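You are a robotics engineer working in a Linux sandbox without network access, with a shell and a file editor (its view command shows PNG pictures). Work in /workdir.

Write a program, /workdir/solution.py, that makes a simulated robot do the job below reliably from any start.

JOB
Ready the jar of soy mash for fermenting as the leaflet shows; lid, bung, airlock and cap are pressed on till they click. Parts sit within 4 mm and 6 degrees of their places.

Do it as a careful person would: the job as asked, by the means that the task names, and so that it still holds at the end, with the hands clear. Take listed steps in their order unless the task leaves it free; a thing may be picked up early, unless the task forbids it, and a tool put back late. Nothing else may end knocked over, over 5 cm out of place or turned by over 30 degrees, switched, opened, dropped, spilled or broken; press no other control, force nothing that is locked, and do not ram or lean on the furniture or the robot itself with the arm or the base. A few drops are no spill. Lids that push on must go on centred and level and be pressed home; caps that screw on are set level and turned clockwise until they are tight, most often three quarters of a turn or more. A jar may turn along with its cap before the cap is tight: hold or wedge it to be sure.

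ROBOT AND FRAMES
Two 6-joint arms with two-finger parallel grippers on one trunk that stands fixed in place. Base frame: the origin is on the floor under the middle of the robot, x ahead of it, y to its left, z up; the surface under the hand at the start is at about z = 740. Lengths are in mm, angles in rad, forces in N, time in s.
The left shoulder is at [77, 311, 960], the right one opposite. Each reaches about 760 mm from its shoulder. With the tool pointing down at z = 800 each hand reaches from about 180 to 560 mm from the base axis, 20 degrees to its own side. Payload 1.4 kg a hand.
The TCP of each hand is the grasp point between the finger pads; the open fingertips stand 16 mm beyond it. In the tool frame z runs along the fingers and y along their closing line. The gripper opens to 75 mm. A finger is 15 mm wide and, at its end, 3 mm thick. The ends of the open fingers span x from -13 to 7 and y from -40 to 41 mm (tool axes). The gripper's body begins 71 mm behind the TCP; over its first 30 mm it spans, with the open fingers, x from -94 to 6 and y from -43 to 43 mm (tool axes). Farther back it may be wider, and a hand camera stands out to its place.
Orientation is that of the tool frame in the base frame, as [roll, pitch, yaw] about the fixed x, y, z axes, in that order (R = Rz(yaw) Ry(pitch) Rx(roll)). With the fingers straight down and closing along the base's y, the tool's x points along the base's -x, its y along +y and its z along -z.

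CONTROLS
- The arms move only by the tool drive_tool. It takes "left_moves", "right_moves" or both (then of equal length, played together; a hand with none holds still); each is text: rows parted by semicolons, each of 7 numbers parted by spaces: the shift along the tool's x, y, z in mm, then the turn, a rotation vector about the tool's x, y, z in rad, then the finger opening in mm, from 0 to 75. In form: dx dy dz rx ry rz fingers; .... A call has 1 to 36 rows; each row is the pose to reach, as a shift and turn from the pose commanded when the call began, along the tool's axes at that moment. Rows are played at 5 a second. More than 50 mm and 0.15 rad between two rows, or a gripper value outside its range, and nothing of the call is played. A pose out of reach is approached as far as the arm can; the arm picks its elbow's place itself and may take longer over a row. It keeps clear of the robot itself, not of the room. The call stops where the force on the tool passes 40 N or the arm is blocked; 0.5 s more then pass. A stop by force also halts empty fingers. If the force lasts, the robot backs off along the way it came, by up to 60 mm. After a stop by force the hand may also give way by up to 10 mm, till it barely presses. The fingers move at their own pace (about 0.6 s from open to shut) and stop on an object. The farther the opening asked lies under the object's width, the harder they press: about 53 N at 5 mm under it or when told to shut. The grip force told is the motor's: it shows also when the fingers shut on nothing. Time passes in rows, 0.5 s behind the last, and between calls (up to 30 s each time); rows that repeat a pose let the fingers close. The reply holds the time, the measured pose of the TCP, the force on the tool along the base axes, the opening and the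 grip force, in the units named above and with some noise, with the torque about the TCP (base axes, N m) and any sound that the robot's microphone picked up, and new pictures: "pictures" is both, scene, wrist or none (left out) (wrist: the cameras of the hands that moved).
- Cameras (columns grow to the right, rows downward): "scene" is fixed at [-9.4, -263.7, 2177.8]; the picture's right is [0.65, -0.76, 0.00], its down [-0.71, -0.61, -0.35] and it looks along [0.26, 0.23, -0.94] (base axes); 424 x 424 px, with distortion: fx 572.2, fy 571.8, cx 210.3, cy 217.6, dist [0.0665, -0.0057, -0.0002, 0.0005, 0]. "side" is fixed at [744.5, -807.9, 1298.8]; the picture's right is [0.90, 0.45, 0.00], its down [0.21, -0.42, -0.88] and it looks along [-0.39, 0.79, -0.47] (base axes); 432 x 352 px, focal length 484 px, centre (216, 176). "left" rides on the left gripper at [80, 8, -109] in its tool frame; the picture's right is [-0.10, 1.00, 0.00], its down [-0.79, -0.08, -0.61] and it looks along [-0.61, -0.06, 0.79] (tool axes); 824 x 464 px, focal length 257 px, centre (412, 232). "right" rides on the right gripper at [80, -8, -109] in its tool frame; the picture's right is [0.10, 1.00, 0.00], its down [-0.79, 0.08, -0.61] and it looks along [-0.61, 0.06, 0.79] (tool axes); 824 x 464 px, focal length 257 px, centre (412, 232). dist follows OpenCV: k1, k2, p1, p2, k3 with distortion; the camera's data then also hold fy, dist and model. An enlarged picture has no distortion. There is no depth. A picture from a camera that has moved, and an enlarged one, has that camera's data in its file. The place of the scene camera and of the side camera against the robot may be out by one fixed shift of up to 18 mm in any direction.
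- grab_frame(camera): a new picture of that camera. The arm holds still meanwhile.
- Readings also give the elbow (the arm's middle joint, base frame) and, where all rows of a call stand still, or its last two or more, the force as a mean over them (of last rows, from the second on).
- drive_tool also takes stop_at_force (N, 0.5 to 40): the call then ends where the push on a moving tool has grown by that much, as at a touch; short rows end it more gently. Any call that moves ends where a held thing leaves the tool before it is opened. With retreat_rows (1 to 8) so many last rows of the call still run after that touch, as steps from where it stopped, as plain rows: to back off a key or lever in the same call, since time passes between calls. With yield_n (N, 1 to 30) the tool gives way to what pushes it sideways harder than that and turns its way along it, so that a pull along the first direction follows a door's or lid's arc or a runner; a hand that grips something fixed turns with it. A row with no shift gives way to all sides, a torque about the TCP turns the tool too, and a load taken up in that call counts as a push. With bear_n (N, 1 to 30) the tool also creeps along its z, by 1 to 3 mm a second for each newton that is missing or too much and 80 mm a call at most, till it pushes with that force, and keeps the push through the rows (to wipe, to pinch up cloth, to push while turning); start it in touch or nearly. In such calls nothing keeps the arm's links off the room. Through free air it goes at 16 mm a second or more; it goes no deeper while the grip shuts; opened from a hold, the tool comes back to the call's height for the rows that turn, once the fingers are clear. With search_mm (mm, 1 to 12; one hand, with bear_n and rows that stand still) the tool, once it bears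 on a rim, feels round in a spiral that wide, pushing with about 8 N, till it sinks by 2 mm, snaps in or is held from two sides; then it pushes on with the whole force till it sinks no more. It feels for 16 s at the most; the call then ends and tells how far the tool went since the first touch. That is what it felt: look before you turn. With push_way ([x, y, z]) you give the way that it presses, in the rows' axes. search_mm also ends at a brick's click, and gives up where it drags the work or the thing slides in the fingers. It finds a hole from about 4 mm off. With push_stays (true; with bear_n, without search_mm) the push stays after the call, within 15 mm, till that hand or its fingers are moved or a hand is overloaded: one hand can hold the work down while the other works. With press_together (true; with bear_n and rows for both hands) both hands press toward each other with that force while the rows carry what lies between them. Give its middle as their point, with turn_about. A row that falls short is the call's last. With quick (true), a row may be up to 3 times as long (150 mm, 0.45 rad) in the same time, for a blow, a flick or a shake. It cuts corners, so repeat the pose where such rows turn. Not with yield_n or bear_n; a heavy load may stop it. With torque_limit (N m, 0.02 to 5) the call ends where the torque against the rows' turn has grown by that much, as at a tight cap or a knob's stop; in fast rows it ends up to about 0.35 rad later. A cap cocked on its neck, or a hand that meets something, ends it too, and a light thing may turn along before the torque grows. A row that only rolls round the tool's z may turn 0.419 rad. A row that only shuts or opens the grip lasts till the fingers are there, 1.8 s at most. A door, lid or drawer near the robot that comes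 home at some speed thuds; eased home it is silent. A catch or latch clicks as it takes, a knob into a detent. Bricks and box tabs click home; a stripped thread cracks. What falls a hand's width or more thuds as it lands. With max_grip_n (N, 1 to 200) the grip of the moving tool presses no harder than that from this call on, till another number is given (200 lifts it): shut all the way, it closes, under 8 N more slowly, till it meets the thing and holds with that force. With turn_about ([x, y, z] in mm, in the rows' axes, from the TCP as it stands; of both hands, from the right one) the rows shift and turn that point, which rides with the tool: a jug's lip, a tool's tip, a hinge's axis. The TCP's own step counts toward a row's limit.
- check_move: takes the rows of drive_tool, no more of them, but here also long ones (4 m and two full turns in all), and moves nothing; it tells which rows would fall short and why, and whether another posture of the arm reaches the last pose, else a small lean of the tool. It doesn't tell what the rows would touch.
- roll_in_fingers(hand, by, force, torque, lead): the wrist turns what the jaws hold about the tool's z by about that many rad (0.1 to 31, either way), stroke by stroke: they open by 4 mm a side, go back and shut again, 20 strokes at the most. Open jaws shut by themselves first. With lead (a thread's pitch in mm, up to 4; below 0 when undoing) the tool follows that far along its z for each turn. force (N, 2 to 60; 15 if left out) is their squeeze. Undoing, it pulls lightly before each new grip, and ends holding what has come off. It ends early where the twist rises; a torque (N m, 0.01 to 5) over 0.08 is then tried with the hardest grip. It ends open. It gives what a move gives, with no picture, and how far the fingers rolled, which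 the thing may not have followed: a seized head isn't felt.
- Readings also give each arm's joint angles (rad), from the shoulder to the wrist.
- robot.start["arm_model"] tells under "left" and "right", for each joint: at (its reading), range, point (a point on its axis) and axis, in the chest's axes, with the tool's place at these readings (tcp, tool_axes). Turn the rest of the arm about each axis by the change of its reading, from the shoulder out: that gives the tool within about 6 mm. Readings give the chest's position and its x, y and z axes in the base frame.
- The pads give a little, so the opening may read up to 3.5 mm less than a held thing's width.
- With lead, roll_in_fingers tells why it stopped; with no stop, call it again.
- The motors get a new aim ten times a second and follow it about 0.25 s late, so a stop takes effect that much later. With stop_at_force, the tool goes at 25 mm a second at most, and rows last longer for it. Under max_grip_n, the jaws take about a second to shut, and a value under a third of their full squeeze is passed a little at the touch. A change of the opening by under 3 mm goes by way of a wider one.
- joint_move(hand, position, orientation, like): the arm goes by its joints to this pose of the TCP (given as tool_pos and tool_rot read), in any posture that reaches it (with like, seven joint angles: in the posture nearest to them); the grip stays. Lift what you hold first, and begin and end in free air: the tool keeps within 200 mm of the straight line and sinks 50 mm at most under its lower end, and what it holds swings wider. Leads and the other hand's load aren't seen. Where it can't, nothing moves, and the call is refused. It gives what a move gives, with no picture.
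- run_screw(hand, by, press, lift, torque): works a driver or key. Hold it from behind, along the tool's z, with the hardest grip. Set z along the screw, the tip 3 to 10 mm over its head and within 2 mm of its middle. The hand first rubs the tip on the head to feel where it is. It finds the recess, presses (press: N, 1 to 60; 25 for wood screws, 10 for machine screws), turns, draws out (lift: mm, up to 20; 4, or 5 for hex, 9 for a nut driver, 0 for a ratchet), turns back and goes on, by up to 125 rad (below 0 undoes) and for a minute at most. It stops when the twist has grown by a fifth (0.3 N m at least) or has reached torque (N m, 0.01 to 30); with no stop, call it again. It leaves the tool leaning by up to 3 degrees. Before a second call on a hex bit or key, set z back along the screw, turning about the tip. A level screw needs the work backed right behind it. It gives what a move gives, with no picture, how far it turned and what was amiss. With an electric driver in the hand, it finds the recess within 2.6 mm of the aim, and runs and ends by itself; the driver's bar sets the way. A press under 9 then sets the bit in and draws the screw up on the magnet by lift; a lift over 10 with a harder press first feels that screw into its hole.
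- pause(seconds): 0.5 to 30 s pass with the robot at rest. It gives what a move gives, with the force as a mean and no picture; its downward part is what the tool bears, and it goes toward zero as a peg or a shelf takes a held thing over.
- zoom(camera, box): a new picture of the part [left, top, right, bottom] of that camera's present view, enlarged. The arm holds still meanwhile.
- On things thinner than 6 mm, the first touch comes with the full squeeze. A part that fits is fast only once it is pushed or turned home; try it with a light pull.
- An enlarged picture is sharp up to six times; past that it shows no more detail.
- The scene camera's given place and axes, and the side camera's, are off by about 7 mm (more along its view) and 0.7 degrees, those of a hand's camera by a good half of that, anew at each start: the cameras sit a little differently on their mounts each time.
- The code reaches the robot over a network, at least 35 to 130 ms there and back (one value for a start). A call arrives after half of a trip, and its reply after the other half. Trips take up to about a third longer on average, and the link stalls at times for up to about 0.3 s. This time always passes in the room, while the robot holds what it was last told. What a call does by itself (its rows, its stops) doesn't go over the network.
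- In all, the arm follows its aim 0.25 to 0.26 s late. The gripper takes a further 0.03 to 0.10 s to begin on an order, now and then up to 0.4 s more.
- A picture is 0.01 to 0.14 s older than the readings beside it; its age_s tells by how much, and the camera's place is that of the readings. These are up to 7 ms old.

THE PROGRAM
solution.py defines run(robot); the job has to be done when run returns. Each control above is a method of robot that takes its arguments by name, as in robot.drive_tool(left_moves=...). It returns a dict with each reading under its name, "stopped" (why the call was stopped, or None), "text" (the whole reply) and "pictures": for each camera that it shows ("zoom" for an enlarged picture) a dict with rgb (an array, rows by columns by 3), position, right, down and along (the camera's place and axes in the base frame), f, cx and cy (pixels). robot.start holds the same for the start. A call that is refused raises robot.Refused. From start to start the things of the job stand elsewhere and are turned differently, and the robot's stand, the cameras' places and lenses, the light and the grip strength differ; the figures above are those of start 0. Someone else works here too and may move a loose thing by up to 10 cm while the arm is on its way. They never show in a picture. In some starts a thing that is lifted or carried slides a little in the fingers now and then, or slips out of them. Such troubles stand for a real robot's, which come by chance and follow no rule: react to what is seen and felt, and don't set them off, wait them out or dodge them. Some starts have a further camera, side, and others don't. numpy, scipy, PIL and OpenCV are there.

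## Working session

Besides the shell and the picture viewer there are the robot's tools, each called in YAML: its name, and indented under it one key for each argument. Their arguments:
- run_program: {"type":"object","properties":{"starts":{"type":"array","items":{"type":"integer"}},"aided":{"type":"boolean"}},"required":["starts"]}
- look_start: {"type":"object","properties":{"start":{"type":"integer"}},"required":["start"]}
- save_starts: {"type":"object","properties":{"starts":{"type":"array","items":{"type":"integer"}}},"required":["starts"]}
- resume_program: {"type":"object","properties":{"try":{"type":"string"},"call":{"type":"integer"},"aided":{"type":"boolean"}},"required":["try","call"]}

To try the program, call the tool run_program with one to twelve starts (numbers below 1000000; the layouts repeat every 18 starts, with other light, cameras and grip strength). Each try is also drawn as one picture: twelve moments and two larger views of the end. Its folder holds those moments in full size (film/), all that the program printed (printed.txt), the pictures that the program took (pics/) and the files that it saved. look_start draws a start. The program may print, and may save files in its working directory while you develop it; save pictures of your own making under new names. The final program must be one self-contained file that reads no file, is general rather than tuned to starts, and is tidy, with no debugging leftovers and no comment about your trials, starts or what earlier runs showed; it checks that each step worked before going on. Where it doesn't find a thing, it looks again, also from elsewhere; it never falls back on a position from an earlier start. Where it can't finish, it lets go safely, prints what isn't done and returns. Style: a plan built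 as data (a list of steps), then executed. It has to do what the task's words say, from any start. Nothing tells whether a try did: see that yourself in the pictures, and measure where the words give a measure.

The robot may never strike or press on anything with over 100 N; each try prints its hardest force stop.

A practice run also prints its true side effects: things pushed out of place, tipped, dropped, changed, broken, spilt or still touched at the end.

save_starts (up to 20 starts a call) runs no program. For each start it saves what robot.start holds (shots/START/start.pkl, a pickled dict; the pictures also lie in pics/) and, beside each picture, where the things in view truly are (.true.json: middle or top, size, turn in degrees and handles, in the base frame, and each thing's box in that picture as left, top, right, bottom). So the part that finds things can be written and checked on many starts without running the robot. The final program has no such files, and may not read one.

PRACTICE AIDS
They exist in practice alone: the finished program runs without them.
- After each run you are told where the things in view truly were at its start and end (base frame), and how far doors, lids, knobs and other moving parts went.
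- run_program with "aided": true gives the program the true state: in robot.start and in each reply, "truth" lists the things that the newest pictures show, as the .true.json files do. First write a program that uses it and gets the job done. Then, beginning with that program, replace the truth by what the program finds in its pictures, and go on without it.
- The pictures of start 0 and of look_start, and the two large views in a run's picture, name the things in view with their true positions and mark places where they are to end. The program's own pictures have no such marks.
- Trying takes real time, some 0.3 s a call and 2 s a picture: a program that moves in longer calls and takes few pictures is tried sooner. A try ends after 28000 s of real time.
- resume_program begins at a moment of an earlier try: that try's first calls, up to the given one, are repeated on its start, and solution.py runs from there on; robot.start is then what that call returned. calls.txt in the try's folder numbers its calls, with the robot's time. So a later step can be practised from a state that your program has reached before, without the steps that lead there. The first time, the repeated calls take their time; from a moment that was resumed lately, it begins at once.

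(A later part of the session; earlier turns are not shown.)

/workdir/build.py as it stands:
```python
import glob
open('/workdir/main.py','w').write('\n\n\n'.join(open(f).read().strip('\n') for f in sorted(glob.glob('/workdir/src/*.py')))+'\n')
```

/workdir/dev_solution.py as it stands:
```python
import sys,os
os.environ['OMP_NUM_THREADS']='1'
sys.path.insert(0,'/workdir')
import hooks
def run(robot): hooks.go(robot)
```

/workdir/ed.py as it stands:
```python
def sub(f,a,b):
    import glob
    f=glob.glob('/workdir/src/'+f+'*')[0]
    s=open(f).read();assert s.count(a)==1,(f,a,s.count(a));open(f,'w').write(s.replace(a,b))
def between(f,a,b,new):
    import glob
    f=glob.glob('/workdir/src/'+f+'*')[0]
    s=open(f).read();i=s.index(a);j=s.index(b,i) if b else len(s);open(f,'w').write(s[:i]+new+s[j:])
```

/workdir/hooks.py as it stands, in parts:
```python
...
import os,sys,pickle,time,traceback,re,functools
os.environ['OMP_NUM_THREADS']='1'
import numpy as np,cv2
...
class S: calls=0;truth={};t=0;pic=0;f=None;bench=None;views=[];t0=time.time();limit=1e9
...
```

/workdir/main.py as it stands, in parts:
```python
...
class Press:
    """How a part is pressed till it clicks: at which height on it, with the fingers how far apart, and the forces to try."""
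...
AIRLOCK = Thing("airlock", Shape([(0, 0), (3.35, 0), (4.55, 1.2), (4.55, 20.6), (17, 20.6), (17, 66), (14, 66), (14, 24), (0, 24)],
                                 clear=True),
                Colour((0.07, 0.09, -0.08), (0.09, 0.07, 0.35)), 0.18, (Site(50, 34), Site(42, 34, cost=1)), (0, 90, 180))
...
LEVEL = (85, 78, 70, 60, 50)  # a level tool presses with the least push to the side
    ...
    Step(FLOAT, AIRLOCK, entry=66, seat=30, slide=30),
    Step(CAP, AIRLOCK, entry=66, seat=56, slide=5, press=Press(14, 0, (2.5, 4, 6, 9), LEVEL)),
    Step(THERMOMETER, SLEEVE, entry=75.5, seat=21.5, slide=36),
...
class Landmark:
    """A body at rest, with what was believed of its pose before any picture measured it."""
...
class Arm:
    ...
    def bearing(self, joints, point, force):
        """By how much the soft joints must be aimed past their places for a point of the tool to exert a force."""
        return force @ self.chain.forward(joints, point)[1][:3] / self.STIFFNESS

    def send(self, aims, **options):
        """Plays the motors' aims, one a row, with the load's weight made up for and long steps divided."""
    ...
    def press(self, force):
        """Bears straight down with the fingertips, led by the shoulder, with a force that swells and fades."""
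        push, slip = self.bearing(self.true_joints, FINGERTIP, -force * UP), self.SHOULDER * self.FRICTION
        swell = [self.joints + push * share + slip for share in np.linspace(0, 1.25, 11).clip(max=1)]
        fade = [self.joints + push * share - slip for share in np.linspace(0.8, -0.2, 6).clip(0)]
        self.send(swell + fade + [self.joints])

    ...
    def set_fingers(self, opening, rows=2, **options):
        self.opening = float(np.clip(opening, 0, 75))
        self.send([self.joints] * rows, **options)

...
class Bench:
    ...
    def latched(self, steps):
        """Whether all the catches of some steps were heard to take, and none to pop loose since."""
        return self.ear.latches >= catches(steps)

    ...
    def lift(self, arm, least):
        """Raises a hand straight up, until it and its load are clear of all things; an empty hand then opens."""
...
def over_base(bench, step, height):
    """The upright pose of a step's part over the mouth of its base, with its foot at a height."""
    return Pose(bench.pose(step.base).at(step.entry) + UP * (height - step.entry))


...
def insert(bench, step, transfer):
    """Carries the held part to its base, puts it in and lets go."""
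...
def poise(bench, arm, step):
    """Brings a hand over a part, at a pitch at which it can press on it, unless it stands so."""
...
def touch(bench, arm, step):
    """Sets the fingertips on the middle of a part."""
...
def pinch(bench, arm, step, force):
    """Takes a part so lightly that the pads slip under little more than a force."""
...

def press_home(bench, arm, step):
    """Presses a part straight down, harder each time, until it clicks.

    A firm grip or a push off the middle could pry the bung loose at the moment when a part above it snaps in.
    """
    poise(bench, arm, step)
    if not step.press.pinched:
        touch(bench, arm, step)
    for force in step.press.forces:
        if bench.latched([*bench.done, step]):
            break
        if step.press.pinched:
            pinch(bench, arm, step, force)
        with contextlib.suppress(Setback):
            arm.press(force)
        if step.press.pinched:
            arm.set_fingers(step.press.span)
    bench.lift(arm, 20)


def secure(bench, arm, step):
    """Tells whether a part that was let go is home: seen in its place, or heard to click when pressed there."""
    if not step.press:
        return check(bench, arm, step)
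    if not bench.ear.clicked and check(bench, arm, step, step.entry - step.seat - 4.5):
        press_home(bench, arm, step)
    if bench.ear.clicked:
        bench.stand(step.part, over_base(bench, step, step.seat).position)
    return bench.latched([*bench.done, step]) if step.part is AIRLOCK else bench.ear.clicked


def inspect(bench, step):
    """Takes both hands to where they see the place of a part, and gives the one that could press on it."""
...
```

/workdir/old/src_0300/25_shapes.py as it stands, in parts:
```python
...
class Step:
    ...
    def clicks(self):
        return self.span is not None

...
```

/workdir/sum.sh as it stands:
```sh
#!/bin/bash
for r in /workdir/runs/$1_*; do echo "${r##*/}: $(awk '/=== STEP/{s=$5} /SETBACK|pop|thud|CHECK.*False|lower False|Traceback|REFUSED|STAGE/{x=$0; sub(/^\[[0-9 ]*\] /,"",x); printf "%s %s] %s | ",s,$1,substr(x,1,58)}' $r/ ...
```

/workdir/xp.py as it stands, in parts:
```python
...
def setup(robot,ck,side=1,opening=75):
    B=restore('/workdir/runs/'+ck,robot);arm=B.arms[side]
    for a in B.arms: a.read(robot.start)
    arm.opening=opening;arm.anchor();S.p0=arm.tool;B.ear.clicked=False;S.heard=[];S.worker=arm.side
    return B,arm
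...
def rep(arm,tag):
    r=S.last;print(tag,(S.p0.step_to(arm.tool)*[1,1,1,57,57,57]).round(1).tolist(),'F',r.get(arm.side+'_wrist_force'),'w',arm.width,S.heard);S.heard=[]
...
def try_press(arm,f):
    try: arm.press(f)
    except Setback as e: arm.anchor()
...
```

resume_program:
  try: "078_start247"
  call: 424
  aided: true

```text
start 247: the program ran to its end; ended at 781 s after 8 calls; force stops 0; side effects: jar cap is still touched; picture: runs/080_start247/film.png
truly, at the start (base frame, mm): mash jar middle [542.0, 51.0, 800.0], turned -96.0 degrees; pressing plate middle [664.0, 376.0, 769.0], turned 113.0 degrees; stoneware weight middle [473.0, 385.0, 758.0], turned -90.0 degrees; stoneware weight middle [473.0, 295.0, 758.0], turned -90.0 degrees; sealing ring middle [568.0, 215.0, 754.0], turned -90.0 degrees; airlock float middle [497.0, -293.0, 764.0], turned -107.0 degrees; dial thermometer middle [457.0, -289.0, 784.0], turned 135.0 degrees; jar lid middle [553.0, -110.0, 765.0], turned -158.0 degrees; bored bung middle [566.0, -369.0, 751.0], turned -92.0 degrees; airlock middle [610.0, -318.0, 773.0], turned 112.0 degrees; airlock cap middle [435.0, -131.0, 757.0], turned -173.0 degrees; weight board middle [533.0, 290.0, 745.0], turned -90.0 degrees; airlock board middle [501.0, -202.0, 765.0], turned -92.0 degrees
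truly, at the end (base frame, mm): mash jar middle [542.0, 49.0, 800.0], turned -96.0 degrees; pressing plate middle [544.0, 67.0, 829.0], turned 79.0 degrees; stoneware weight middle [544.0, 67.0, 819.0], turned -108.0 degrees; sealing ring middle [544.0, 65.0, 844.0], turned -105.0 degrees; airlock float middle [545.0, 66.0, 915.0], turned -132.0 degrees; dial thermometer middle [447.0, -287.0, 784.0], turned 133.0 degrees; jar lid middle [544.0, 66.0, 864.0], turned -137.0 degrees; bored bung middle [544.0, 66.0, 880.0], turned -36.0 degrees; airlock middle [544.0, 66.0, 904.0], turned 138.0 degrees; airlock cap middle [544.0, 66.0, 935.0], turned -157.0 degrees; weight board middle [533.0, 290.0, 745.0], turned -90.0 degrees; jar leaflet middle [806.0, 42.0, 873.0], turned -87.0 degrees; airlock board middle [496.0, -202.0, 765.0], turned -93.0 degrees
press2.5 [0.2, 0.1, -0.1, 0.1, -0.1, 0.0] F [1.2, 0.4, -0.8] w 0.0 []
press4 [1.0, -0.1, -0.4, 0.2, -0.2, 0.0] F [0.7, 0.7, 0.3] w 0.0 []
press4 [1.3, -0.1, -0.5, 0.2, -0.3, 0.0] F [-0.4, 1.4, 0.4] w 0.0 []
hold2.5 [0.8, 0.6, -2.0, 0.1, -0.3, 0.1] F [-2.1, -1.5, 3.2] w 0.0 []
 still [0.8, 0.6, -2.0, 0.1, -0.3, 0.1] F [-1.0, -0.3, 3.5] w 0.0 []
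 still [0.8, 0.6, -2.0, 0.2, -0.4, 0.1] F [-1.5, -0.8, 4.0] w 0.0 []
off [1.0, 0.4, -0.5, 0.3, -0.4, 0.0] F [-0.5, -0.5, -0.6] w 0.0 ['snap']
```

```bash
cd /workdir && cat > solution.py <<'EOF'
import sys,os
os.environ['OMP_NUM_THREADS']='1'
sys.path.insert(0,'/workdir')
from xp import *
def run(robot):
    S.limit=300
    B,arm=setup(robot,'078_start247/ck8.pkl',1,0)
    j=arm.joints.copy()
    push=arm.bearing(arm.true_joints,FINGERTIP,-UP);slip=arm.SHOULDER*arm.FRICTION
    print(push*1e3)
    for f in -0.5,0,0.5,1,1.5,2,2.5:
        arm.send([j+push*f+slip]*3);rep(arm,'hold%g'%f)
        if B.ear.clicked: return
    for f in 2.5,2,1.5,1,0.5,0:
        arm.send([j+push*f-slip]*3);rep(arm,'off%g'%f)
        if B.ear.clicked: return
EOF
```

```text
(no output)
```

resume_program:
  try: "078_start247"
  call: 424

```text
start 247: the program ran to its end; ended at 777 s after 14 calls; force stops 0; side effects: none; picture: runs/081_start247/film.png
truly, at the start (base frame, mm): mash jar middle [542.0, 51.0, 800.0], turned -96.0 degrees; pressing plate middle [664.0, 376.0, 769.0], turned 113.0 degrees; stoneware weight middle [473.0, 385.0, 758.0], turned -90.0 degrees; stoneware weight middle [473.0, 295.0, 758.0], turned -90.0 degrees; sealing ring middle [568.0, 215.0, 754.0], turned -90.0 degrees; airlock float middle [497.0, -293.0, 764.0], turned -107.0 degrees; dial thermometer middle [457.0, -289.0, 784.0], turned 135.0 degrees; jar lid middle [553.0, -110.0, 765.0], turned -158.0 degrees; bored bung middle [566.0, -369.0, 751.0], turned -92.0 degrees; airlock middle [610.0, -318.0, 773.0], turned 112.0 degrees; airlock cap middle [435.0, -131.0, 757.0], turned -173.0 degrees; weight board middle [533.0, 290.0, 745.0], turned -90.0 degrees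; airlock board middle [501.0, -202.0, 765.0], turned -92.0 degrees
truly, at the end (base frame, mm): mash jar middle [542.0, 49.0, 800.0], turned -96.0 degrees; pressing plate middle [544.0, 67.0, 829.0], turned 79.0 degrees; stoneware weight middle [544.0, 67.0, 819.0], turned -108.0 degrees; sealing ring middle [544.0, 65.0, 844.0], turned -105.0 degrees; airlock float middle [545.0, 66.0, 915.0], turned -132.0 degrees; dial thermometer middle [447.0, -287.0, 784.0], turned 133.0 degrees; jar lid middle [544.0, 66.0, 864.0], turned -137.0 degrees; bored bung middle [544.0, 66.0, 880.0], turned -36.0 degrees; airlock middle [544.0, 66.0, 904.0], turned 138.0 degrees; airlock cap middle [544.0, 66.0, 935.0], turned -157.0 degrees; weight board middle [533.0, 290.0, 745.0], turned -90.0 degrees; jar leaflet middle [806.0, 42.0, 873.0], turned -87.0 degrees; airlock board middle [496.0, -202.0, 765.0], turned -93.0 degrees
[ 0.   7.4  5.5 24.4  0.5 -0. ]
hold-0.5 [-0.0, -0.0, -0.3, -0.0, 0.0, 0.0] F [-1.4, -0.3, -0.3] w 0.0 []
hold0 [-0.5, 0.4, -0.9, -0.1, 0.1, 0.1] F [-0.8, -1.2, 0.6] w 0.0 []
hold0.5 [-0.2, -0.1, -1.1, -0.1, 0.1, 0.0] F [-1.4, 0.0, 1.7] w 0.0 []
hold1 [0.0, 0.0, -1.1, -0.1, 0.1, 0.0] F [-0.9, -0.3, 2.5] w 0.0 []
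hold1.5 [0.1, -0.2, -1.4, -0.2, 0.2, 0.1] F [-0.1, 0.4, 2.5] w 0.0 []
hold2 [0.0, 0.0, -1.8, -0.2, 0.2, 0.1] F [-0.2, -0.8, 2.5] w 0.0 []
hold2.5 [-0.1, -0.1, -2.1, -0.2, 0.1, 0.1] F [-0.8, -0.2, 3.1] w 0.0 []
off2.5 [-0.4, 0.3, -1.3, -0.1, 0.1, 0.1] F [2.4, 1.2, 0.8] w 0.0 []
off2 [-0.3, -0.5, -0.9, -0.2, 0.3, -0.0] F [0.9, 0.4, 0.4] w 0.0 []
off1.5 [-0.7, 0.0, -0.7, -0.1, 0.3, 0.1] F [0.2, 1.3, 0.0] w 0.0 []
off1 [-0.5, -0.1, -0.4, -0.1, 0.2, 0.1] F [0.4, 0.3, -0.7] w 0.0 []
off0.5 [-0.8, 0.2, -0.0, -0.1, 0.2, 0.1] F [0.4, 0.5, -1.1] w 0.0 []
off0 [-0.4, 0.0, 0.5, -0.0, 0.1, 0.1] F [-1.0, 1.1, -1.6] w 0.0 ['snap']
```

```bash
cd /workdir && cat > solution.py <<'EOF'
import sys,os
os.environ['OMP_NUM_THREADS']='1'
sys.path.insert(0,'/workdir')
from xp import *
def run(robot):
    S.limit=300
    B,arm=setup(robot,'078_start247/ck8.pkl',1,0)
    B.marks[CAP]=Landmark(over_base(B,PLAN[8],57),2,2,0.05)
    def tz(): print('   ',[(t['name'][-4:],t['centre'][2]) for t in B.robot.zoom(camera='left',box=[0,0,824,464])['truth'] if t['name'] in('bored bung','airlock','jar lid','airlock cap')])
    for f in 2.5,2.5,4:
        try_press(arm,f);rep(arm,'press%g'%f)
        if B.ear.clicked: return
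        j=arm.joints.copy()
        push=arm.bearing(arm.true_joints,FINGERTIP,-UP);slip=arm.SHOULDER*arm.FRICTION
        for g in 0,-0.5,-1:
            arm.send([j+push*g-slip]*3);rep(arm,'off%g'%g)
        tz()
        if B.ear.clicked: return
        touch(B,arm,PLAN[8]);rep(arm,'touch')
EOF
```

```text
(no output)
```

resume_program:
  try: "078_start247"
  call: 424
  aided: true

```text
start 247: the program ran to its end; ended at 766 s after 2 calls; force stops 0; side effects: jar cap is still touched; picture: runs/082_start247/film.png
truly, at the start (base frame, mm): mash jar middle [542.0, 51.0, 800.0], turned -96.0 degrees; pressing plate middle [664.0, 376.0, 769.0], turned 113.0 degrees; stoneware weight middle [473.0, 385.0, 758.0], turned -90.0 degrees; stoneware weight middle [473.0, 295.0, 758.0], turned -90.0 degrees; sealing ring middle [568.0, 215.0, 754.0], turned -90.0 degrees; airlock float middle [497.0, -293.0, 764.0], turned -107.0 degrees; dial thermometer middle [457.0, -289.0, 784.0], turned 135.0 degrees; jar lid middle [553.0, -110.0, 765.0], turned -158.0 degrees; bored bung middle [566.0, -369.0, 751.0], turned -92.0 degrees; airlock middle [610.0, -318.0, 773.0], turned 112.0 degrees; airlock cap middle [435.0, -131.0, 757.0], turned -173.0 degrees; weight board middle [533.0, 290.0, 745.0], turned -90.0 degrees; airlock board middle [501.0, -202.0, 765.0], turned -92.0 degrees
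truly, at the end (base frame, mm): mash jar middle [542.0, 49.0, 800.0], turned -96.0 degrees; pressing plate middle [544.0, 67.0, 829.0], turned 79.0 degrees; stoneware weight middle [544.0, 67.0, 819.0], turned -108.0 degrees; sealing ring middle [544.0, 65.0, 844.0], turned -105.0 degrees; airlock float middle [545.0, 66.0, 915.0], turned -132.0 degrees; dial thermometer middle [447.0, -287.0, 784.0], turned 133.0 degrees; jar lid middle [544.0, 66.0, 864.0], turned -137.0 degrees; bored bung middle [544.0, 66.0, 880.0], turned -36.0 degrees; airlock middle [544.0, 66.0, 904.0], turned 138.0 degrees; airlock cap middle [544.0, 66.0, 935.0], turned -157.0 degrees; weight board middle [533.0, 290.0, 745.0], turned -90.0 degrees; jar leaflet middle [806.0, 42.0, 873.0], turned -87.0 degrees; airlock board middle [496.0, -202.0, 765.0], turned -93.0 degrees
press2.5 [0.3, -0.3, -0.2, 0.0, 0.0, 0.1] F [0.1, 0.8, 0.0] w 0.0 ['snap']
```

```bash
cd /workdir && cat > /tmp/e.py <<'EOF'
from ed import *
sub('50','np.linspace(0, 1.25, 11).clip(max=1)]','np.linspace(0, 2, 17).clip(max=1)]')
sub('50','with a force that swells and fades.','with a force that swells, stays and fades.')
sub('25','Press(14, 0, (2.5, 4, 6, 9), LEVEL)','Press(14, 0, (2.5, 3, 4, 2.5, 4, 5), LEVEL)')
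between('80','def press_home(','def secure(','''def caught(bench, step):
    """Whether a part was heard to click home; the airlock must not have popped out again."""
    return bench.latched([*bench.done, step]) if step.part is AIRLOCK else bench.ear.clicked


def press_home(bench, arm, step):
    """Presses a part straight down, setting the fingers anew for each force, until it clicks.

    A firm grip or a push off the middle could pry the bung loose at the moment when a part above it snaps in.
    """
    poise(bench, arm, step)
    for force in step.press.forces:
        if step.press.pinched:
            pinch(bench, arm, step, force)
        else:
            touch(bench, arm, step)
        if not caught(bench, step):
            with contextlib.suppress(Setback):
                arm.press(force)
        if step.press.pinched:
            arm.set_fingers(step.press.span)
        if caught(bench, step):
            break
    bench.lift(arm, 20)


''')
sub('80','''    return bench.latched([*bench.done, step]) if step.part is AIRLOCK else bench.ear.clicked


def inspect''','''    return caught(bench, step)


def inspect''')
EOF
PYTHONPATH=$PYTHONPATH:/workdir python3 /tmp/e.py && python3 build.py && cp dev_solution.py solution.py && python3 -c "import main"
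```

```text
(no output)
```

run_program:
  starts: [261,262,263,264,265,266,267,268,269,270,271,278]
  aided: true

```text
start 261: the program ran to its end; ended at 829 s after 428 calls; force stops 0; side effects: none; picture: runs/083_start261/film.png
truly, at the start (base frame, mm): mash jar middle [560.0, 33.0, 800.0], turned -99.0 degrees; pressing plate middle [609.0, 441.0, 769.0], turned 25.0 degrees; stoneware weight middle [465.0, 364.0, 758.0], turned -89.0 degrees; stoneware weight middle [467.0, 274.0, 758.0], turned -89.0 degrees; sealing ring middle [564.0, 196.0, 754.0], turned -89.0 degrees; airlock float middle [660.0, -331.0, 754.0], turned -11.0 degrees; dial thermometer middle [347.0, -229.0, 750.0], turned 54.0 degrees; jar lid middle [572.0, -156.0, 765.0], turned 81.0 degrees; bored bung middle [488.0, -250.0, 761.0], turned 140.0 degrees; airlock middle [373.0, -117.0, 773.0], turned -27.0 degrees; airlock cap middle [490.0, -330.0, 757.0], turned 129.0 degrees; weight board middle [527.0, 271.0, 745.0], turned -89.0 degrees; airlock board middle [533.0, -210.0, 765.0], turned -90.0 degrees
truly, at the end (base frame, mm): mash jar middle [560.0, 33.0, 800.0], turned -99.0 degrees; pressing plate middle [562.0, 52.0, 829.0], turned -31.0 degrees; stoneware weight middle [562.0, 52.0, 819.0], turned -133.0 degrees; stoneware weight middle [562.0, 51.0, 835.0], turned -123.0 degrees; sealing ring middle [562.0, 50.0, 844.0], turned -107.0 degrees; airlock float middle [562.0, 49.0, 916.0], turned -3.0 degrees; dial thermometer middle [550.0, -29.0, 794.0], turned 147.0 degrees; jar lid middle [562.0, 50.0, 865.0], turned 97.0 degrees; bored bung middle [562.0, 50.0, 881.0], turned 174.0 degrees; airlock middle [562.0, 50.0, 905.0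], turned -19.0 degrees; airlock cap middle [563.0, 50.0, 936.0], turned 169.0 degrees; weight board middle [527.0, 271.0, 745.0], turned -89.0 degrees; airlock board middle [533.0, -210.0, 765.0], turned -90.0 degrees
The jar is ready.

start 262: the program ran to its end; ended at 1069 s after 514 calls; force stops 0; side effects: none; picture: runs/083_start262/film.png
truly, at the start (base frame, mm): mash jar middle [519.0, 40.0, 800.0], turned 64.0 degrees; pressing plate middle [611.0, 422.0, 769.0], turned 101.0 degrees; stoneware weight middle [423.0, 385.0, 758.0], turned -90.0 degrees; stoneware weight middle [423.0, 295.0, 758.0], turned -90.0 degrees; sealing ring middle [518.0, 215.0, 754.0], turned -90.0 degrees; airlock float middle [397.0, -361.0, 754.0], turned 150.0 degrees; dial thermometer middle [231.0, -136.0, 774.0], turned -81.0 degrees; jar lid middle [503.0, -126.0, 765.0], turned -87.0 degrees; bored bung middle [383.0, -116.0, 761.0], turned -173.0 degrees; airlock middle [461.0, -325.0, 783.0], turned -82.0 degrees; airlock cap middle [372.0, -287.0, 755.0], turned -20.0 degrees; weight board middle [483.0, 290.0, 745.0], turned -90.0 degrees; airlock board middle [469.0, -207.0, 765.0], turned -87.0 degrees
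truly, at the end (base frame, mm): mash jar middle [519.0, 40.0, 800.0], turned 64.0 degrees; pressing plate middle [512.0, 26.0, 829.0], turned 51.0 degrees; stoneware weight middle [512.0, 25.0, 819.0], turned -135.0 degrees; stoneware weight middle [512.0, 26.0, 835.0], turned -128.0 degrees; sealing ring middle [511.0, 25.0, 844.0], turned -112.0 degrees; airlock float middle [511.0, 26.0, 916.0], turned -168.0 degrees; dial thermometer middle [546.0, 96.0, 794.0], turned -82.0 degrees; jar lid middle [512.0, 25.0, 865.0], turned -67.0 degrees; bored bung middle [512.0, 25.0, 881.0], turned -160.0 degrees; airlock middle [512.0, 25.0, 905.0], turned -45.0 degrees; airlock cap middle [512.0, 25.0, 936.0], turned -41.0 degrees; weight board middle [483.0, 290.0, 745.0], turned -90.0 degrees; airlock board middle [469.0, -207.0, 765.0], turned -87.0 degrees
Setback: the cap is not where it was.
The jar is ready.

start 263: the program ran to its end; ended at 835 s after 439 calls; force stops 0; side effects: none; picture: runs/083_start263/film.png
truly, at the start (base frame, mm): mash jar middle [566.0, 31.0, 800.0], turned -93.0 degrees; pressing plate middle [637.0, 407.0, 771.0], turned -81.0 degrees; stoneware weight middle [466.0, 377.0, 758.0], turned -90.0 degrees; stoneware weight middle [466.0, 287.0, 758.0], turned -90.0 degrees; sealing ring middle [562.0, 208.0, 754.0], turned -90.0 degrees; airlock float middle [378.0, -216.0, 754.0], turned 81.0 degrees; dial thermometer middle [412.0, -359.0, 750.0], turned -171.0 degrees; jar lid middle [482.0, -212.0, 765.0], turned -163.0 degrees; bored bung middle [380.0, -171.0, 751.0], turned -175.0 degrees; airlock middle [596.0, -341.0, 783.0], turned -43.0 degrees; airlock cap middle [659.0, -255.0, 747.0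], turned -9.0 degrees; weight board middle [526.0, 283.0, 745.0], turned -90.0 degrees; airlock board middle [513.0, -209.0, 765.0], turned -90.0 degrees
truly, at the end (base frame, mm): mash jar middle [566.0, 31.0, 800.0], turned -93.0 degrees; pressing plate middle [568.0, 48.0, 829.0], turned -111.0 degrees; stoneware weight middle [569.0, 47.0, 835.0], turned -128.0 degrees; stoneware weight middle [567.0, 47.0, 819.0], turned -120.0 degrees; sealing ring middle [568.0, 47.0, 844.0], turned -96.0 degrees; airlock float middle [567.0, 48.0, 916.0], turned 78.0 degrees; dial thermometer middle [564.0, -31.0, 794.0], turned -78.0 degrees; jar lid middle [567.0, 48.0, 865.0], turned -135.0 degrees; bored bung middle [567.0, 48.0, 881.0], turned 167.0 degrees; airlock middle [567.0, 48.0, 905.0], turned 5.0 degrees; airlock cap middle [568.0, 48.0, 936.0], turned -26.0 degrees; weight board middle [526.0, 283.0, 745.0], turned -90.0 degrees; airlock board middle [513.0, -209.0, 765.0], turned -90.0 degrees
The jar is ready.

start 264: the program ran to its end; ended at 927 s after 462 calls; force stops 0; side effects: none; picture: runs/083_start264/film.png
truly, at the start (base frame, mm): mash jar middle [500.0, 7.0, 800.0], turned -96.0 degrees; pressing plate middle [628.0, 291.0, 763.0], turned 48.0 degrees; stoneware weight middle [423.0, 335.0, 758.0], turned -90.0 degrees; stoneware weight middle [423.0, 245.0, 758.0], turned -90.0 degrees; sealing ring middle [518.0, 165.0, 754.0], turned -90.0 degrees; airlock float middle [363.0, -390.0, 754.0], turned 2.0 degrees; dial thermometer middle [296.0, -154.0, 750.0], turned 150.0 degrees; jar lid middle [646.0, -367.0, 760.0], turned 102.0 degrees; bored bung middle [443.0, -441.0, 751.0], turned -165.0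 degrees; airlock middle [594.0, -262.0, 783.0], turned -87.0 degrees; airlock cap middle [388.0, -252.0, 752.0], turned 27.0 degrees; airlock board middle [504.0, -253.0, 765.0], turned -86.0 degrees; weight board middle [483.0, 240.0, 745.0], turned -90.0 degrees
truly, at the end (base frame, mm): mash jar middle [500.0, 7.0, 800.0], turned -96.0 degrees; pressing plate middle [500.0, 25.0, 829.0], turned 14.0 degrees; stoneware weight middle [500.0, 25.0, 819.0], turned -134.0 degrees; stoneware weight middle [501.0, 24.0, 835.0], turned -115.0 degrees; sealing ring middle [502.0, 23.0, 844.0], turned -105.0 degrees; airlock float middle [502.0, 25.0, 916.0], turned 55.0 degrees; dial thermometer middle [494.0, -55.0, 794.0], turned 91.0 degrees; jar lid middle [502.0, 24.0, 865.0], turned 139.0 degrees; bored bung middle [502.0, 24.0, 881.0], turned -106.0 degrees; airlock middle [502.0, 24.0, 905.0], turned -49.0 degrees; airlock cap middle [502.0, 24.0, 936.0], turned 60.0 degrees; weight board middle [483.0, 240.0, 745.0], turned -90.0 degrees; airlock board middle [504.0, -253.0, 765.0], turned -86.0 degrees
The jar is ready.

start 265: the program ran to its end; ended at 934 s after 464 calls; force stops 0; side effects: none; picture: runs/083_start265/film.png
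truly, at the start (base frame, mm): mash jar middle [542.0, 51.0, 800.0], turned -96.0 degrees; pressing plate middle [664.0, 376.0, 769.0], turned 113.0 degrees; stoneware weight middle [473.0, 385.0, 758.0], turned -90.0 degrees; stoneware weight middle [473.0, 295.0, 758.0], turned -90.0 degrees; sealing ring middle [568.0, 215.0, 754.0], turned -90.0 degrees; airlock float middle [497.0, -293.0, 764.0], turned -107.0 degrees; dial thermometer middle [457.0, -289.0, 784.0], turned 135.0 degrees; jar lid middle [553.0, -110.0, 765.0], turned -158.0 degrees; bored bung middle [566.0, -369.0, 751.0], turned -92.0 degrees; airlock middle [610.0, -318.0, 773.0], turned 112.0 degrees; airlock cap middle [435.0, -131.0, 757.0], turned -173.0 degrees; weight board middle [533.0, 290.0, 745.0], turned -90.0 degrees; airlock board middle [501.0, -202.0, 765.0], turned -92.0 degrees
truly, at the end (base frame, mm): mash jar middle [542.0, 51.0, 800.0], turned -96.0 degrees; pressing plate middle [544.0, 67.0, 829.0], turned 76.0 degrees; stoneware weight middle [544.0, 68.0, 819.0], turned -121.0 degrees; stoneware weight middle [543.0, 67.0, 835.0], turned -110.0 degrees; sealing ring middle [544.0, 67.0, 844.0], turned -92.0 degrees; airlock float middle [543.0, 67.0, 916.0], turned -62.0 degrees; dial thermometer middle [535.0, -11.0, 794.0], turned -78.0 degrees; jar lid middle [544.0, 68.0, 865.0], turned -140.0 degrees; bored bung middle [544.0, 68.0, 881.0], turned -96.0 degrees; airlock middle [544.0, 68.0, 905.0], turned 132.0 degrees; airlock cap middle [545.0, 68.0, 936.0], turned -166.0 degrees; weight board middle [533.0, 290.0, 745.0], turned -90.0 degrees; airlock board middle [501.0, -202.0, 765.0], turned -92.0 degrees
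The jar is ready.

start 266: the program ran to its end; ended at 993 s after 468 calls; force stops 0; side effects: none; picture: runs/083_start266/film.png
truly, at the start (base frame, mm): mash jar middle [537.0, 52.0, 800.0], turned -83.0 degrees; pressing plate middle [654.0, 424.0, 770.0], turned -171.0 degrees; stoneware weight middle [473.0, 385.0, 758.0], turned -90.0 degrees; stoneware weight middle [473.0, 295.0, 758.0], turned -90.0 degrees; sealing ring middle [568.0, 215.0, 754.0], turned -90.0 degrees; airlock float middle [486.0, -388.0, 754.0], turned 24.0 degrees; dial thermometer middle [396.0, -134.0, 774.0], turned -125.0 degrees; jar lid middle [566.0, -111.0, 765.0], turned 167.0 degrees; bored bung middle [411.0, -292.0, 751.0], turned 143.0 degrees; airlock middle [368.0, -140.0, 773.0], turned 177.0 degrees; airlock cap middle [436.0, -354.0, 753.0], turned 14.0 degrees; airlock board middle [533.0, -210.0, 765.0], turned -90.0 degrees; weight board middle [533.0, 290.0, 745.0], turned -90.0 degrees
truly, at the end (base frame, mm): mash jar middle [537.0, 52.0, 800.0], turned -83.0 degrees; pressing plate middle [536.0, 70.0, 829.0], turned 151.0 degrees; stoneware weight middle [536.0, 70.0, 835.0], turned -125.0 degrees; stoneware weight middle [537.0, 70.0, 819.0], turned -113.0 degrees; sealing ring middle [535.0, 70.0, 844.0], turned -111.0 degrees; airlock float middle [535.0, 69.0, 916.0], turned 67.0 degrees; dial thermometer middle [544.0, -10.0, 794.0], turned -150.0 degrees; jar lid middle [536.0, 69.0, 865.0], turned 176.0 degrees; bored bung middle [536.0, 69.0, 881.0], turned -178.0 degrees; airlock middle [536.0, 69.0, 905.0], turned -166.0 degrees; airlock cap middle [536.0, 69.0, 936.0], turned 143.0 degrees; weight board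 middle [533.0, 290.0, 745.0], turned -90.0 degrees; airlock board middle [533.0, -210.0, 765.0], turned -90.0 degrees
The jar is ready.

start 267: the program ran to its end; ended at 1061 s after 518 calls; force stops 0; side effects: none; picture: runs/083_start267/film.png
truly, at the start (base frame, mm): mash jar middle [542.0, -9.0, 800.0], turned -100.0 degrees; pressing plate middle [613.0, 309.0, 769.0], turned 119.0 degrees; stoneware weight middle [423.0, 335.0, 758.0], turned -90.0 degrees; stoneware weight middle [423.0, 245.0, 758.0], turned -90.0 degrees; sealing ring middle [518.0, 165.0, 754.0], turned -90.0 degrees; airlock float middle [579.0, -422.0, 754.0], turned 174.0 degrees; dial thermometer middle [245.0, -195.0, 774.0], turned -128.0 degrees; jar lid middle [628.0, -306.0, 761.0], turned 94.0 degrees; bored bung middle [534.0, -424.0, 751.0], turned -96.0 degrees; airlock middle [337.0, -357.0, 773.0], turned -31.0 degrees; airlock cap middle [559.0, -134.0, 757.0], turned -95.0 degrees; airlock board middle [499.0, -245.0, 765.0], turned -90.0 degrees; weight board middle [483.0, 240.0, 745.0], turned -90.0 degrees
truly, at the end (base frame, mm): mash jar middle [542.0, -9.0, 800.0], turned -100.0 degrees; pressing plate middle [544.0, 8.0, 829.0], turned 76.0 degrees; stoneware weight middle [544.0, 7.0, 819.0], turned -137.0 degrees; stoneware weight middle [545.0, 8.0, 835.0], turned -120.0 degrees; sealing ring middle [544.0, 7.0, 844.0], turned -107.0 degrees; airlock float middle [544.0, 7.0, 916.0], turned -138.0 degrees; dial thermometer middle [530.0, -71.0, 794.0], turned -33.0 degrees; jar lid middle [545.0, 7.0, 865.0], turned 133.0 degrees; bored bung middle [545.0, 7.0, 881.0], turned -44.0 degrees; airlock middle [545.0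, 7.0, 905.0], turned 114.0 degrees; airlock cap middle [545.0, 7.0, 936.0], turned -82.0 degrees; weight board middle [483.0, 240.0, 745.0], turned -90.0 degrees; airlock board middle [499.0, -245.0, 765.0], turned -90.0 degrees
Setback: the airlock is not where it was.
The jar is ready.

start 268: the program ran to its end; ended at 1022 s after 558 calls; force stops 0; side effects: none; picture: runs/083_start268/film.png
truly, at the start (base frame, mm): mash jar middle [541.0, 41.0, 800.0], turned -62.0 degrees; pressing plate middle [642.0, 390.0, 771.0], turned -174.0 degrees; stoneware weight middle [473.0, 385.0, 758.0], turned -90.0 degrees; stoneware weight middle [473.0, 295.0, 758.0], turned -90.0 degrees; sealing ring middle [568.0, 215.0, 754.0], turned -90.0 degrees; airlock float middle [442.0, -263.0, 754.0], turned -46.0 degrees; dial thermometer middle [478.0, -189.0, 766.0], turned 41.0 degrees; jar lid middle [579.0, -128.0, 765.0], turned -85.0 degrees; bored bung middle [526.0, -370.0, 751.0], turned 80.0 degrees; airlock middle [389.0, -130.0, 773.0], turned -98.0 degrees; airlock cap middle [664.0, -266.0, 752.0], turned 112.0 degrees; weight board middle [533.0, 290.0, 745.0], turned -90.0 degrees
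truly, at the end (base frame, mm): mash jar middle [541.0, 41.0, 800.0], turned -62.0 degrees; pressing plate middle [532.0, 55.0, 829.0], turned 151.0 degrees; stoneware weight middle [532.0, 56.0, 835.0], turned -138.0 degrees; stoneware weight middle [532.0, 56.0, 819.0], turned -121.0 degrees; sealing ring middle [534.0, 56.0, 844.0], turned -101.0 degrees; airlock float middle [533.0, 57.0, 916.0], turned -22.0 degrees; dial thermometer middle [570.0, -14.0, 794.0], turned 157.0 degrees; jar lid middle [533.0, 56.0, 865.0], turned -67.0 degrees; bored bung middle [533.0, 56.0, 881.0], turned 179.0 degrees; airlock middle [533.0, 56.0, 905.0], turned -85.0 degrees; airlock cap middle [533.0, 56.0, 936.0], turned 156.0 degrees; weight board middle [533.0, 290.0, 745.0], turned -90.0 degrees; airlock board middle [547.0, -211.0, 765.0], turned -85.0 degrees
Setback: the left arm did not get there (stopped in row 10 (left hand): the held thing left the tool; the commanded pose is now the measured one).
The jar is ready.

start 269: the program ran to its end; ended at 978 s after 491 calls; force stops 0; side effects: none; picture: runs/083_start269/film.png
truly, at the start (base frame, mm): mash jar middle [509.0, 50.0, 800.0], turned -98.0 degrees; pressing plate middle [620.0, 399.0, 763.0], turned -76.0 degrees; stoneware weight middle [423.0, 385.0, 758.0], turned -90.0 degrees; stoneware weight middle [423.0, 295.0, 758.0], turned -90.0 degrees; sealing ring middle [518.0, 215.0, 754.0], turned -90.0 degrees; airlock float middle [337.0, -194.0, 754.0], turned 86.0 degrees; dial thermometer middle [547.0, -272.0, 766.0], turned -108.0 degrees; jar lid middle [526.0, -116.0, 765.0], turned 38.0 degrees; bored bung middle [347.0, -315.0, 751.0], turned 135.0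 degrees; airlock middle [554.0, -405.0, 773.0], turned 107.0 degrees; airlock cap middle [451.0, -321.0, 757.0], turned -138.0 degrees; weight board middle [483.0, 290.0, 745.0], turned -90.0 degrees; airlock board middle [483.0, -210.0, 765.0], turned -90.0 degrees
truly, at the end (base frame, mm): mash jar middle [509.0, 50.0, 800.0], turned -98.0 degrees; pressing plate middle [511.0, 66.0, 829.0], turned -114.0 degrees; stoneware weight middle [511.0, 66.0, 819.0], turned -97.0 degrees; stoneware weight middle [511.0, 66.0, 835.0], turned -109.0 degrees; sealing ring middle [512.0, 66.0, 844.0], turned -103.0 degrees; airlock float middle [511.0, 66.0, 916.0], turned 69.0 degrees; dial thermometer middle [500.0, -13.0, 794.0], turned 136.0 degrees; jar lid middle [512.0, 66.0, 865.0], turned 54.0 degrees; bored bung middle [512.0, 66.0, 881.0], turned -164.0 degrees; airlock middle [512.0, 66.0, 905.0], turned 158.0 degrees; airlock cap middle [512.0, 66.0, 936.0], turned -99.0 degrees; weight board middle [483.0, 290.0, 745.0], turned -90.0 degrees; airlock board middle [483.0, -210.0, 765.0], turned -90.0 degrees
Setback: the sealing ring is not where it was.
The jar is ready.

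start 270: the program ran to its end; ended at 986 s after 495 calls; force stops 0; side effects: none; picture: runs/083_start270/film.png
truly, at the start (base frame, mm): mash jar middle [522.0, 8.0, 800.0], turned 4.0 degrees; pressing plate middle [556.0, 442.0, 773.0], turned -173.0 degrees; stoneware weight middle [421.0, 416.0, 758.0], turned -91.0 degrees; stoneware weight middle [560.0, 283.0, 758.0], turned 146.0 degrees; sealing ring middle [487.0, 173.0, 753.0], turned 4.0 degrees; airlock float middle [476.0, -343.0, 764.0], turned 13.0 degrees; dial thermometer middle [482.0, -261.0, 766.0], turned -126.0 degrees; jar lid middle [521.0, -130.0, 765.0], turned -90.0 degrees; bored bung middle [338.0, -178.0, 751.0], turned 48.0 degrees; airlock middle [614.0, -285.0, 773.0], turned -167.0 degrees; airlock cap middle [393.0, -260.0, 757.0], turned 87.0 degrees; weight board middle [480.0, 321.0, 745.0], turned -91.0 degrees; airlock board middle [483.0, -210.0, 765.0], turned -90.0 degrees
truly, at the end (base frame, mm): mash jar middle [520.0, 7.0, 800.0], turned 4.0 degrees; pressing plate middle [504.0, 7.0, 829.0], turned 141.0 degrees; stoneware weight middle [504.0, 8.0, 835.0], turned -148.0 degrees; stoneware weight middle [503.0, 6.0, 819.0], turned 111.0 degrees; sealing ring middle [503.0, 7.0, 844.0], turned 6.0 degrees; airlock float middle [504.0, 6.0, 916.0], turned 61.0 degrees; dial thermometer middle [582.0, 11.0, 794.0], turned -10.0 degrees; jar lid middle [504.0, 6.0, 865.0], turned -75.0 degrees; bored bung middle [504.0, 6.0, 881.0], turned 46.0 degrees; airlock middle [504.0, 6.0, 905.0], turned -129.0 degrees; airlock cap middle [504.0, 7.0, 936.0], turned 116.0 degrees; weight board middle [480.0, 321.0, 745.0], turned -91.0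 degrees; airlock board middle [483.0, -210.0, 765.0], turned -90.0 degrees
The jar is ready.

start 271: the program ran to its end; ended at 949 s after 491 calls; force stops 0; side effects: none; picture: runs/083_start271/film.png
truly, at the start (base frame, mm): mash jar middle [538.0, -53.0, 800.0], turned -87.0 degrees; pressing plate middle [646.0, 280.0, 771.0], turned -76.0 degrees; stoneware weight middle [473.0, 285.0, 758.0], turned -90.0 degrees; stoneware weight middle [473.0, 195.0, 758.0], turned -90.0 degrees; sealing ring middle [568.0, 115.0, 754.0], turned -90.0 degrees; airlock float middle [563.0, -472.0, 754.0], turned -78.0 degrees; dial thermometer middle [294.0, -205.0, 774.0], turned -134.0 degrees; jar lid middle [567.0, -228.0, 765.0], turned -89.0 degrees; bored bung middle [452.0, -266.0, 761.0], turned 169.0 degrees; airlock middle [442.0, -358.0, 783.0], turned -1.0 degrees; airlock cap middle [649.0, -425.0, 747.0], turned -134.0 degrees; weight board middle [533.0, 190.0, 745.0], turned -90.0 degrees; airlock board middle [530.0, -308.0, 765.0], turned -89.0 degrees
truly, at the end (base frame, mm): mash jar middle [538.0, -53.0, 800.0], turned -87.0 degrees; pressing plate middle [539.0, -37.0, 829.0], turned -109.0 degrees; stoneware weight middle [538.0, -38.0, 835.0], turned -123.0 degrees; stoneware weight middle [538.0, -38.0, 819.0], turned -112.0 degrees; sealing ring middle [537.0, -36.0, 844.0], turned -102.0 degrees; airlock float middle [536.0, -38.0, 916.0], turned -12.0 degrees; dial thermometer middle [541.0, -116.0, 794.0], turned 110.0 degrees; jar lid middle [538.0, -36.0, 865.0], turned -63.0 degrees; bored bung middle [538.0, -36.0, 881.0], turned -153.0 degrees; airlock middle [538.0, -36.0, 905.0], turned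 44.0 degrees; airlock cap middle [538.0, -36.0, 936.0], turned -83.0 degrees; airlock board middle [530.0, -308.0, 765.0], turned -89.0 degrees; weight board middle [533.0, 190.0, 745.0], turned -90.0 degrees
The jar is ready.

start 278: the program ran to its end; ended at 1025 s after 495 calls; force stops 0; side effects: none; picture: runs/083_start278/film.png
truly, at the start (base frame, mm): mash jar middle [500.0, -132.0, 800.0], turned -172.0 degrees; pressing plate middle [615.0, 206.0, 769.0], turned 138.0 degrees; stoneware weight middle [423.0, 235.0, 758.0], turned -90.0 degrees; stoneware weight middle [423.0, 145.0, 758.0], turned -90.0 degrees; sealing ring middle [518.0, 65.0, 754.0], turned -90.0 degrees; airlock float middle [411.0, -527.0, 754.0], turned 77.0 degrees; dial thermometer middle [565.0, -258.0, 756.0], turned 144.0 degrees; jar lid middle [609.0, -389.0, 761.0], turned -171.0 degrees; bored bung middle [467.0, -532.0, 751.0], turned -174.0 degrees; airlock middle [433.0, -342.0, 783.0], turned 89.0 degrees; airlock cap middle [465.0, -464.0, 757.0], turned 85.0 degrees; weight board middle [483.0, 140.0, 745.0], turned -90.0 degrees; airlock board middle [472.0, -354.0, 765.0], turned -88.0 degrees
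truly, at the end (base frame, mm): mash jar middle [500.0, -132.0, 800.0], turned -172.0 degrees; pressing plate middle [516.0, -129.0, 829.0], turned 99.0 degrees; stoneware weight middle [516.0, -129.0, 819.0], turned -129.0 degrees; stoneware weight middle [515.0, -129.0, 835.0], turned -118.0 degrees; sealing ring middle [516.0, -130.0, 844.0], turned -97.0 degrees; airlock float middle [516.0, -131.0, 916.0], turned 137.0 degrees; dial thermometer middle [438.0, -140.0, 794.0], turned 116.0 degrees; jar lid middle [516.0, -130.0, 865.0], turned -148.0 degrees; bored bung middle [516.0, -130.0, 881.0], turned -119.0 degrees; airlock middle [516.0, -130.0, 905.0], turned 123.0 degrees; airlock cap middle [517.0, -130.0, 936.0], turned 132.0 degrees; airlock board middle [472.0, -354.0, 765.0], turned -88.0 degrees; weight board middle [483.0, 140.0, 745.0], turned -90.0 degrees; gift box inner wall middle [338.0, -316.0, 581.0], turned to -0.0 degrees (shut 90.0, open 0.0)
truly, parts that move: gift box inner wall turns from 90 (shut) to 0 (open) degrees: -0 at the start, -0 to -0 on the way, -0 at the end; gift box front wall turns from 90 (shut) to 0 (open) degrees: -0 at the start, -0 to -0 on the way, -0 at the end; gift box left front ear turns from 90 (shut) to 0 (open) degrees: -0 at the start, -0 to -0 on the way, -0 at the end; gift box left side turns from 90 (shut) to 0 (open) degrees: 0 at the start, 0 to 0 on the way, 0 at the end
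The jar is ready.
```

```bash
cd /workdir && cp main.py old/main_083.py && ./sum.sh 083 30; for r in runs/083_*; do echo -n "${r##*/} "; awk '/=== STEP/{s=$5} /\] press /{printf "%s:%s ",s,$4}' $r/trace.txt; grep END $r/trace.txt; done; ls runs | tail -3
```

```text
083_start261: 
    plate 2.8/829/0 eight 2.8/
083_start262: 8 [372] plan cap right STAGE c9.5 h12 ph6 [ 373. -295.  767.] az1  | 8 [374] SETBACK the cap is not where it was | 9 [440] plan thermometer left STAGE c12.8 h28 ph-126 [ 241. -133.  | 
    plate 0.9/829/0 eight 0.3/
083_start263: 
    plate 1.3/829/0 eight 2.2/
083_start264: 
    plate 2.3/829/0 eight 2.3/
083_start265: 9 [393] plan thermometer right STAGE c9.7 h28 ph-120 [ 459. -291.  | 
    plate 0.5/829/0 eight 0.7/
083_start266: 7 [301] plan float right STAGE c12.3 h17 ph-114 [ 486. -390.  760. | 9 [395] plan thermometer right STAGE c10.2 h28 ph-126 [ 386. -135. | 
    plate 1.9/829/0 eight 1.9/
083_start267: 6 [299] SETBACK the airlock is not where it was | 9 [452] plan thermometer right STAGE c10.2 h28 ph138 [ 249. -198.  | 
    plate 1.1/829/0 eight 0.9/
083_start268: 3 [157] SETBACK the left arm did not get there (stopped in row 10  | 
    plate 1.4/829/0 eight 1.3/
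083_start269: 3 [165] SETBACK the sealing ring is not where it was | 9 [450] plan thermometer right STAGE c9.1 h40 ph-78 [ 534. -271.   | 
    plate 0.5/829/0 eight 0.5/
083_start270: 9 [402] plan thermometer right STAGE c21.8 h60 ph-90 [ 450. -251.  | 
    plate 1.2/829/0 eight 2.2/
083_start271: 5 [285] lower False vs seat [-1.3  0.   7.1 -0.8  1.4] F [-0.6  0. | 9 [441] plan thermometer right STAGE c10.7 h28 ph138 [ 282. -196.  | 
    plate 1.9/829/0 eight 1.7/
083_start278: 9 [433] plan thermometer right STAGE c9.7 h60 ph126 [ 588. -234.   | 
    plate 0.8/829/0 eight 0.8/
083_start261 4:11 5:4 6:3.5 8:2.5 [427 829] END real 846 cpu 107
083_start262 4:11 5:4 6:3.5 8:2.5 [513 1069] END real 1126 cpu 178
083_start263 4:11 5:4 6:3.5 8:2.5 [438 835] END real 831 cpu 101
083_start264 4:11 5:4 6:3.5 8:2.5 [461 927] END real 958 cpu 123
083_start265 4:11 5:4 6:3.5 8:2.5 [463 934] END real 1010 cpu 145
083_start266 5:4 6:3.5 8:2.5 [467 993] END real 1086 cpu 179
083_start267 4:11 6:3.5 8:2.5 [517 1061] END real 1147 cpu 173
083_start268 4:11 5:4 6:3.5 8:2.5 [557 1022] END real 1063 cpu 146
083_start269 4:11 5:4 6:3.5 8:2.5 [490 978] END real 1060 cpu 158
083_start270 4:11 5:4 6:3.5 8:2.5 [494 986] END real 1078 cpu 162
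083_start271 4:11 5:4 6:3.5 8:2.5 [490 949] END real 1032 cpu 158
083_start278 4:11 5:4 6:3.5 6:4.5 8:2.5 [494 1025] END real 1086 cpu 142
083_start270
083_start271
083_start278
```

```bash
cd /workdir && head -40 main.py; grep -n "open(\|import \|print(\|truth\|pickle" main.py; python3 -m pyflakes main.py 2>&1 | head
```

```text
"""Readies the jar of soy mash for fermenting, part by part, as its leaflet shows.

Every part is a body of revolution, so its pose is measured by fitting its outline to a picture.
The same sightings calibrate arms and cameras. Lengths are in mm, angles in rad, forces in N.
"""
import contextlib
import itertools
from dataclasses import dataclass

import cv2
import numpy as np
from scipy.linalg import block_diag
from scipy.ndimage import gaussian_filter1d
from scipy.spatial import cKDTree
from scipy.spatial.transform import Rotation

UP = np.array([0.0, 0.0, 1.0])
DEGREE = np.pi / 180
TABLE = 740.0


class Setback(Exception):
    """An attempt at a step did not work out."""


# ---------------------------------------------------------------------------------- geometry

def length(vector):
    return np.linalg.norm(vector, axis=-1)


def unit(vector):
    return vector / np.maximum(length(vector), 1e-12)[..., None]


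def skew(v):
    return np.array([[0, -v[2], v[1]], [v[2], 0, -v[0]], [-v[1], v[0], 0]])


def turn(vector):
6:import contextlib
7:import itertools
8:from dataclasses import dataclass
10:import cv2
11:import numpy as np
12:from scipy.linalg import block_diag
13:from scipy.ndimage import gaussian_filter1d
14:from scipy.spatial import cKDTree
15:from scipy.spatial.transform import Rotation
2182:            print(f"Setback: {trouble}.")
2216:    print("Not done: " + "; ".join(undone) + "." if undone else "The jar is ready.")
python3.13: No module named pyflakes
```

```bash
cd /workdir && cp main.py solution.py; ls runs | grep -E "start(27[2-9]|28[0-9])$"
```

```text
083_start278
```

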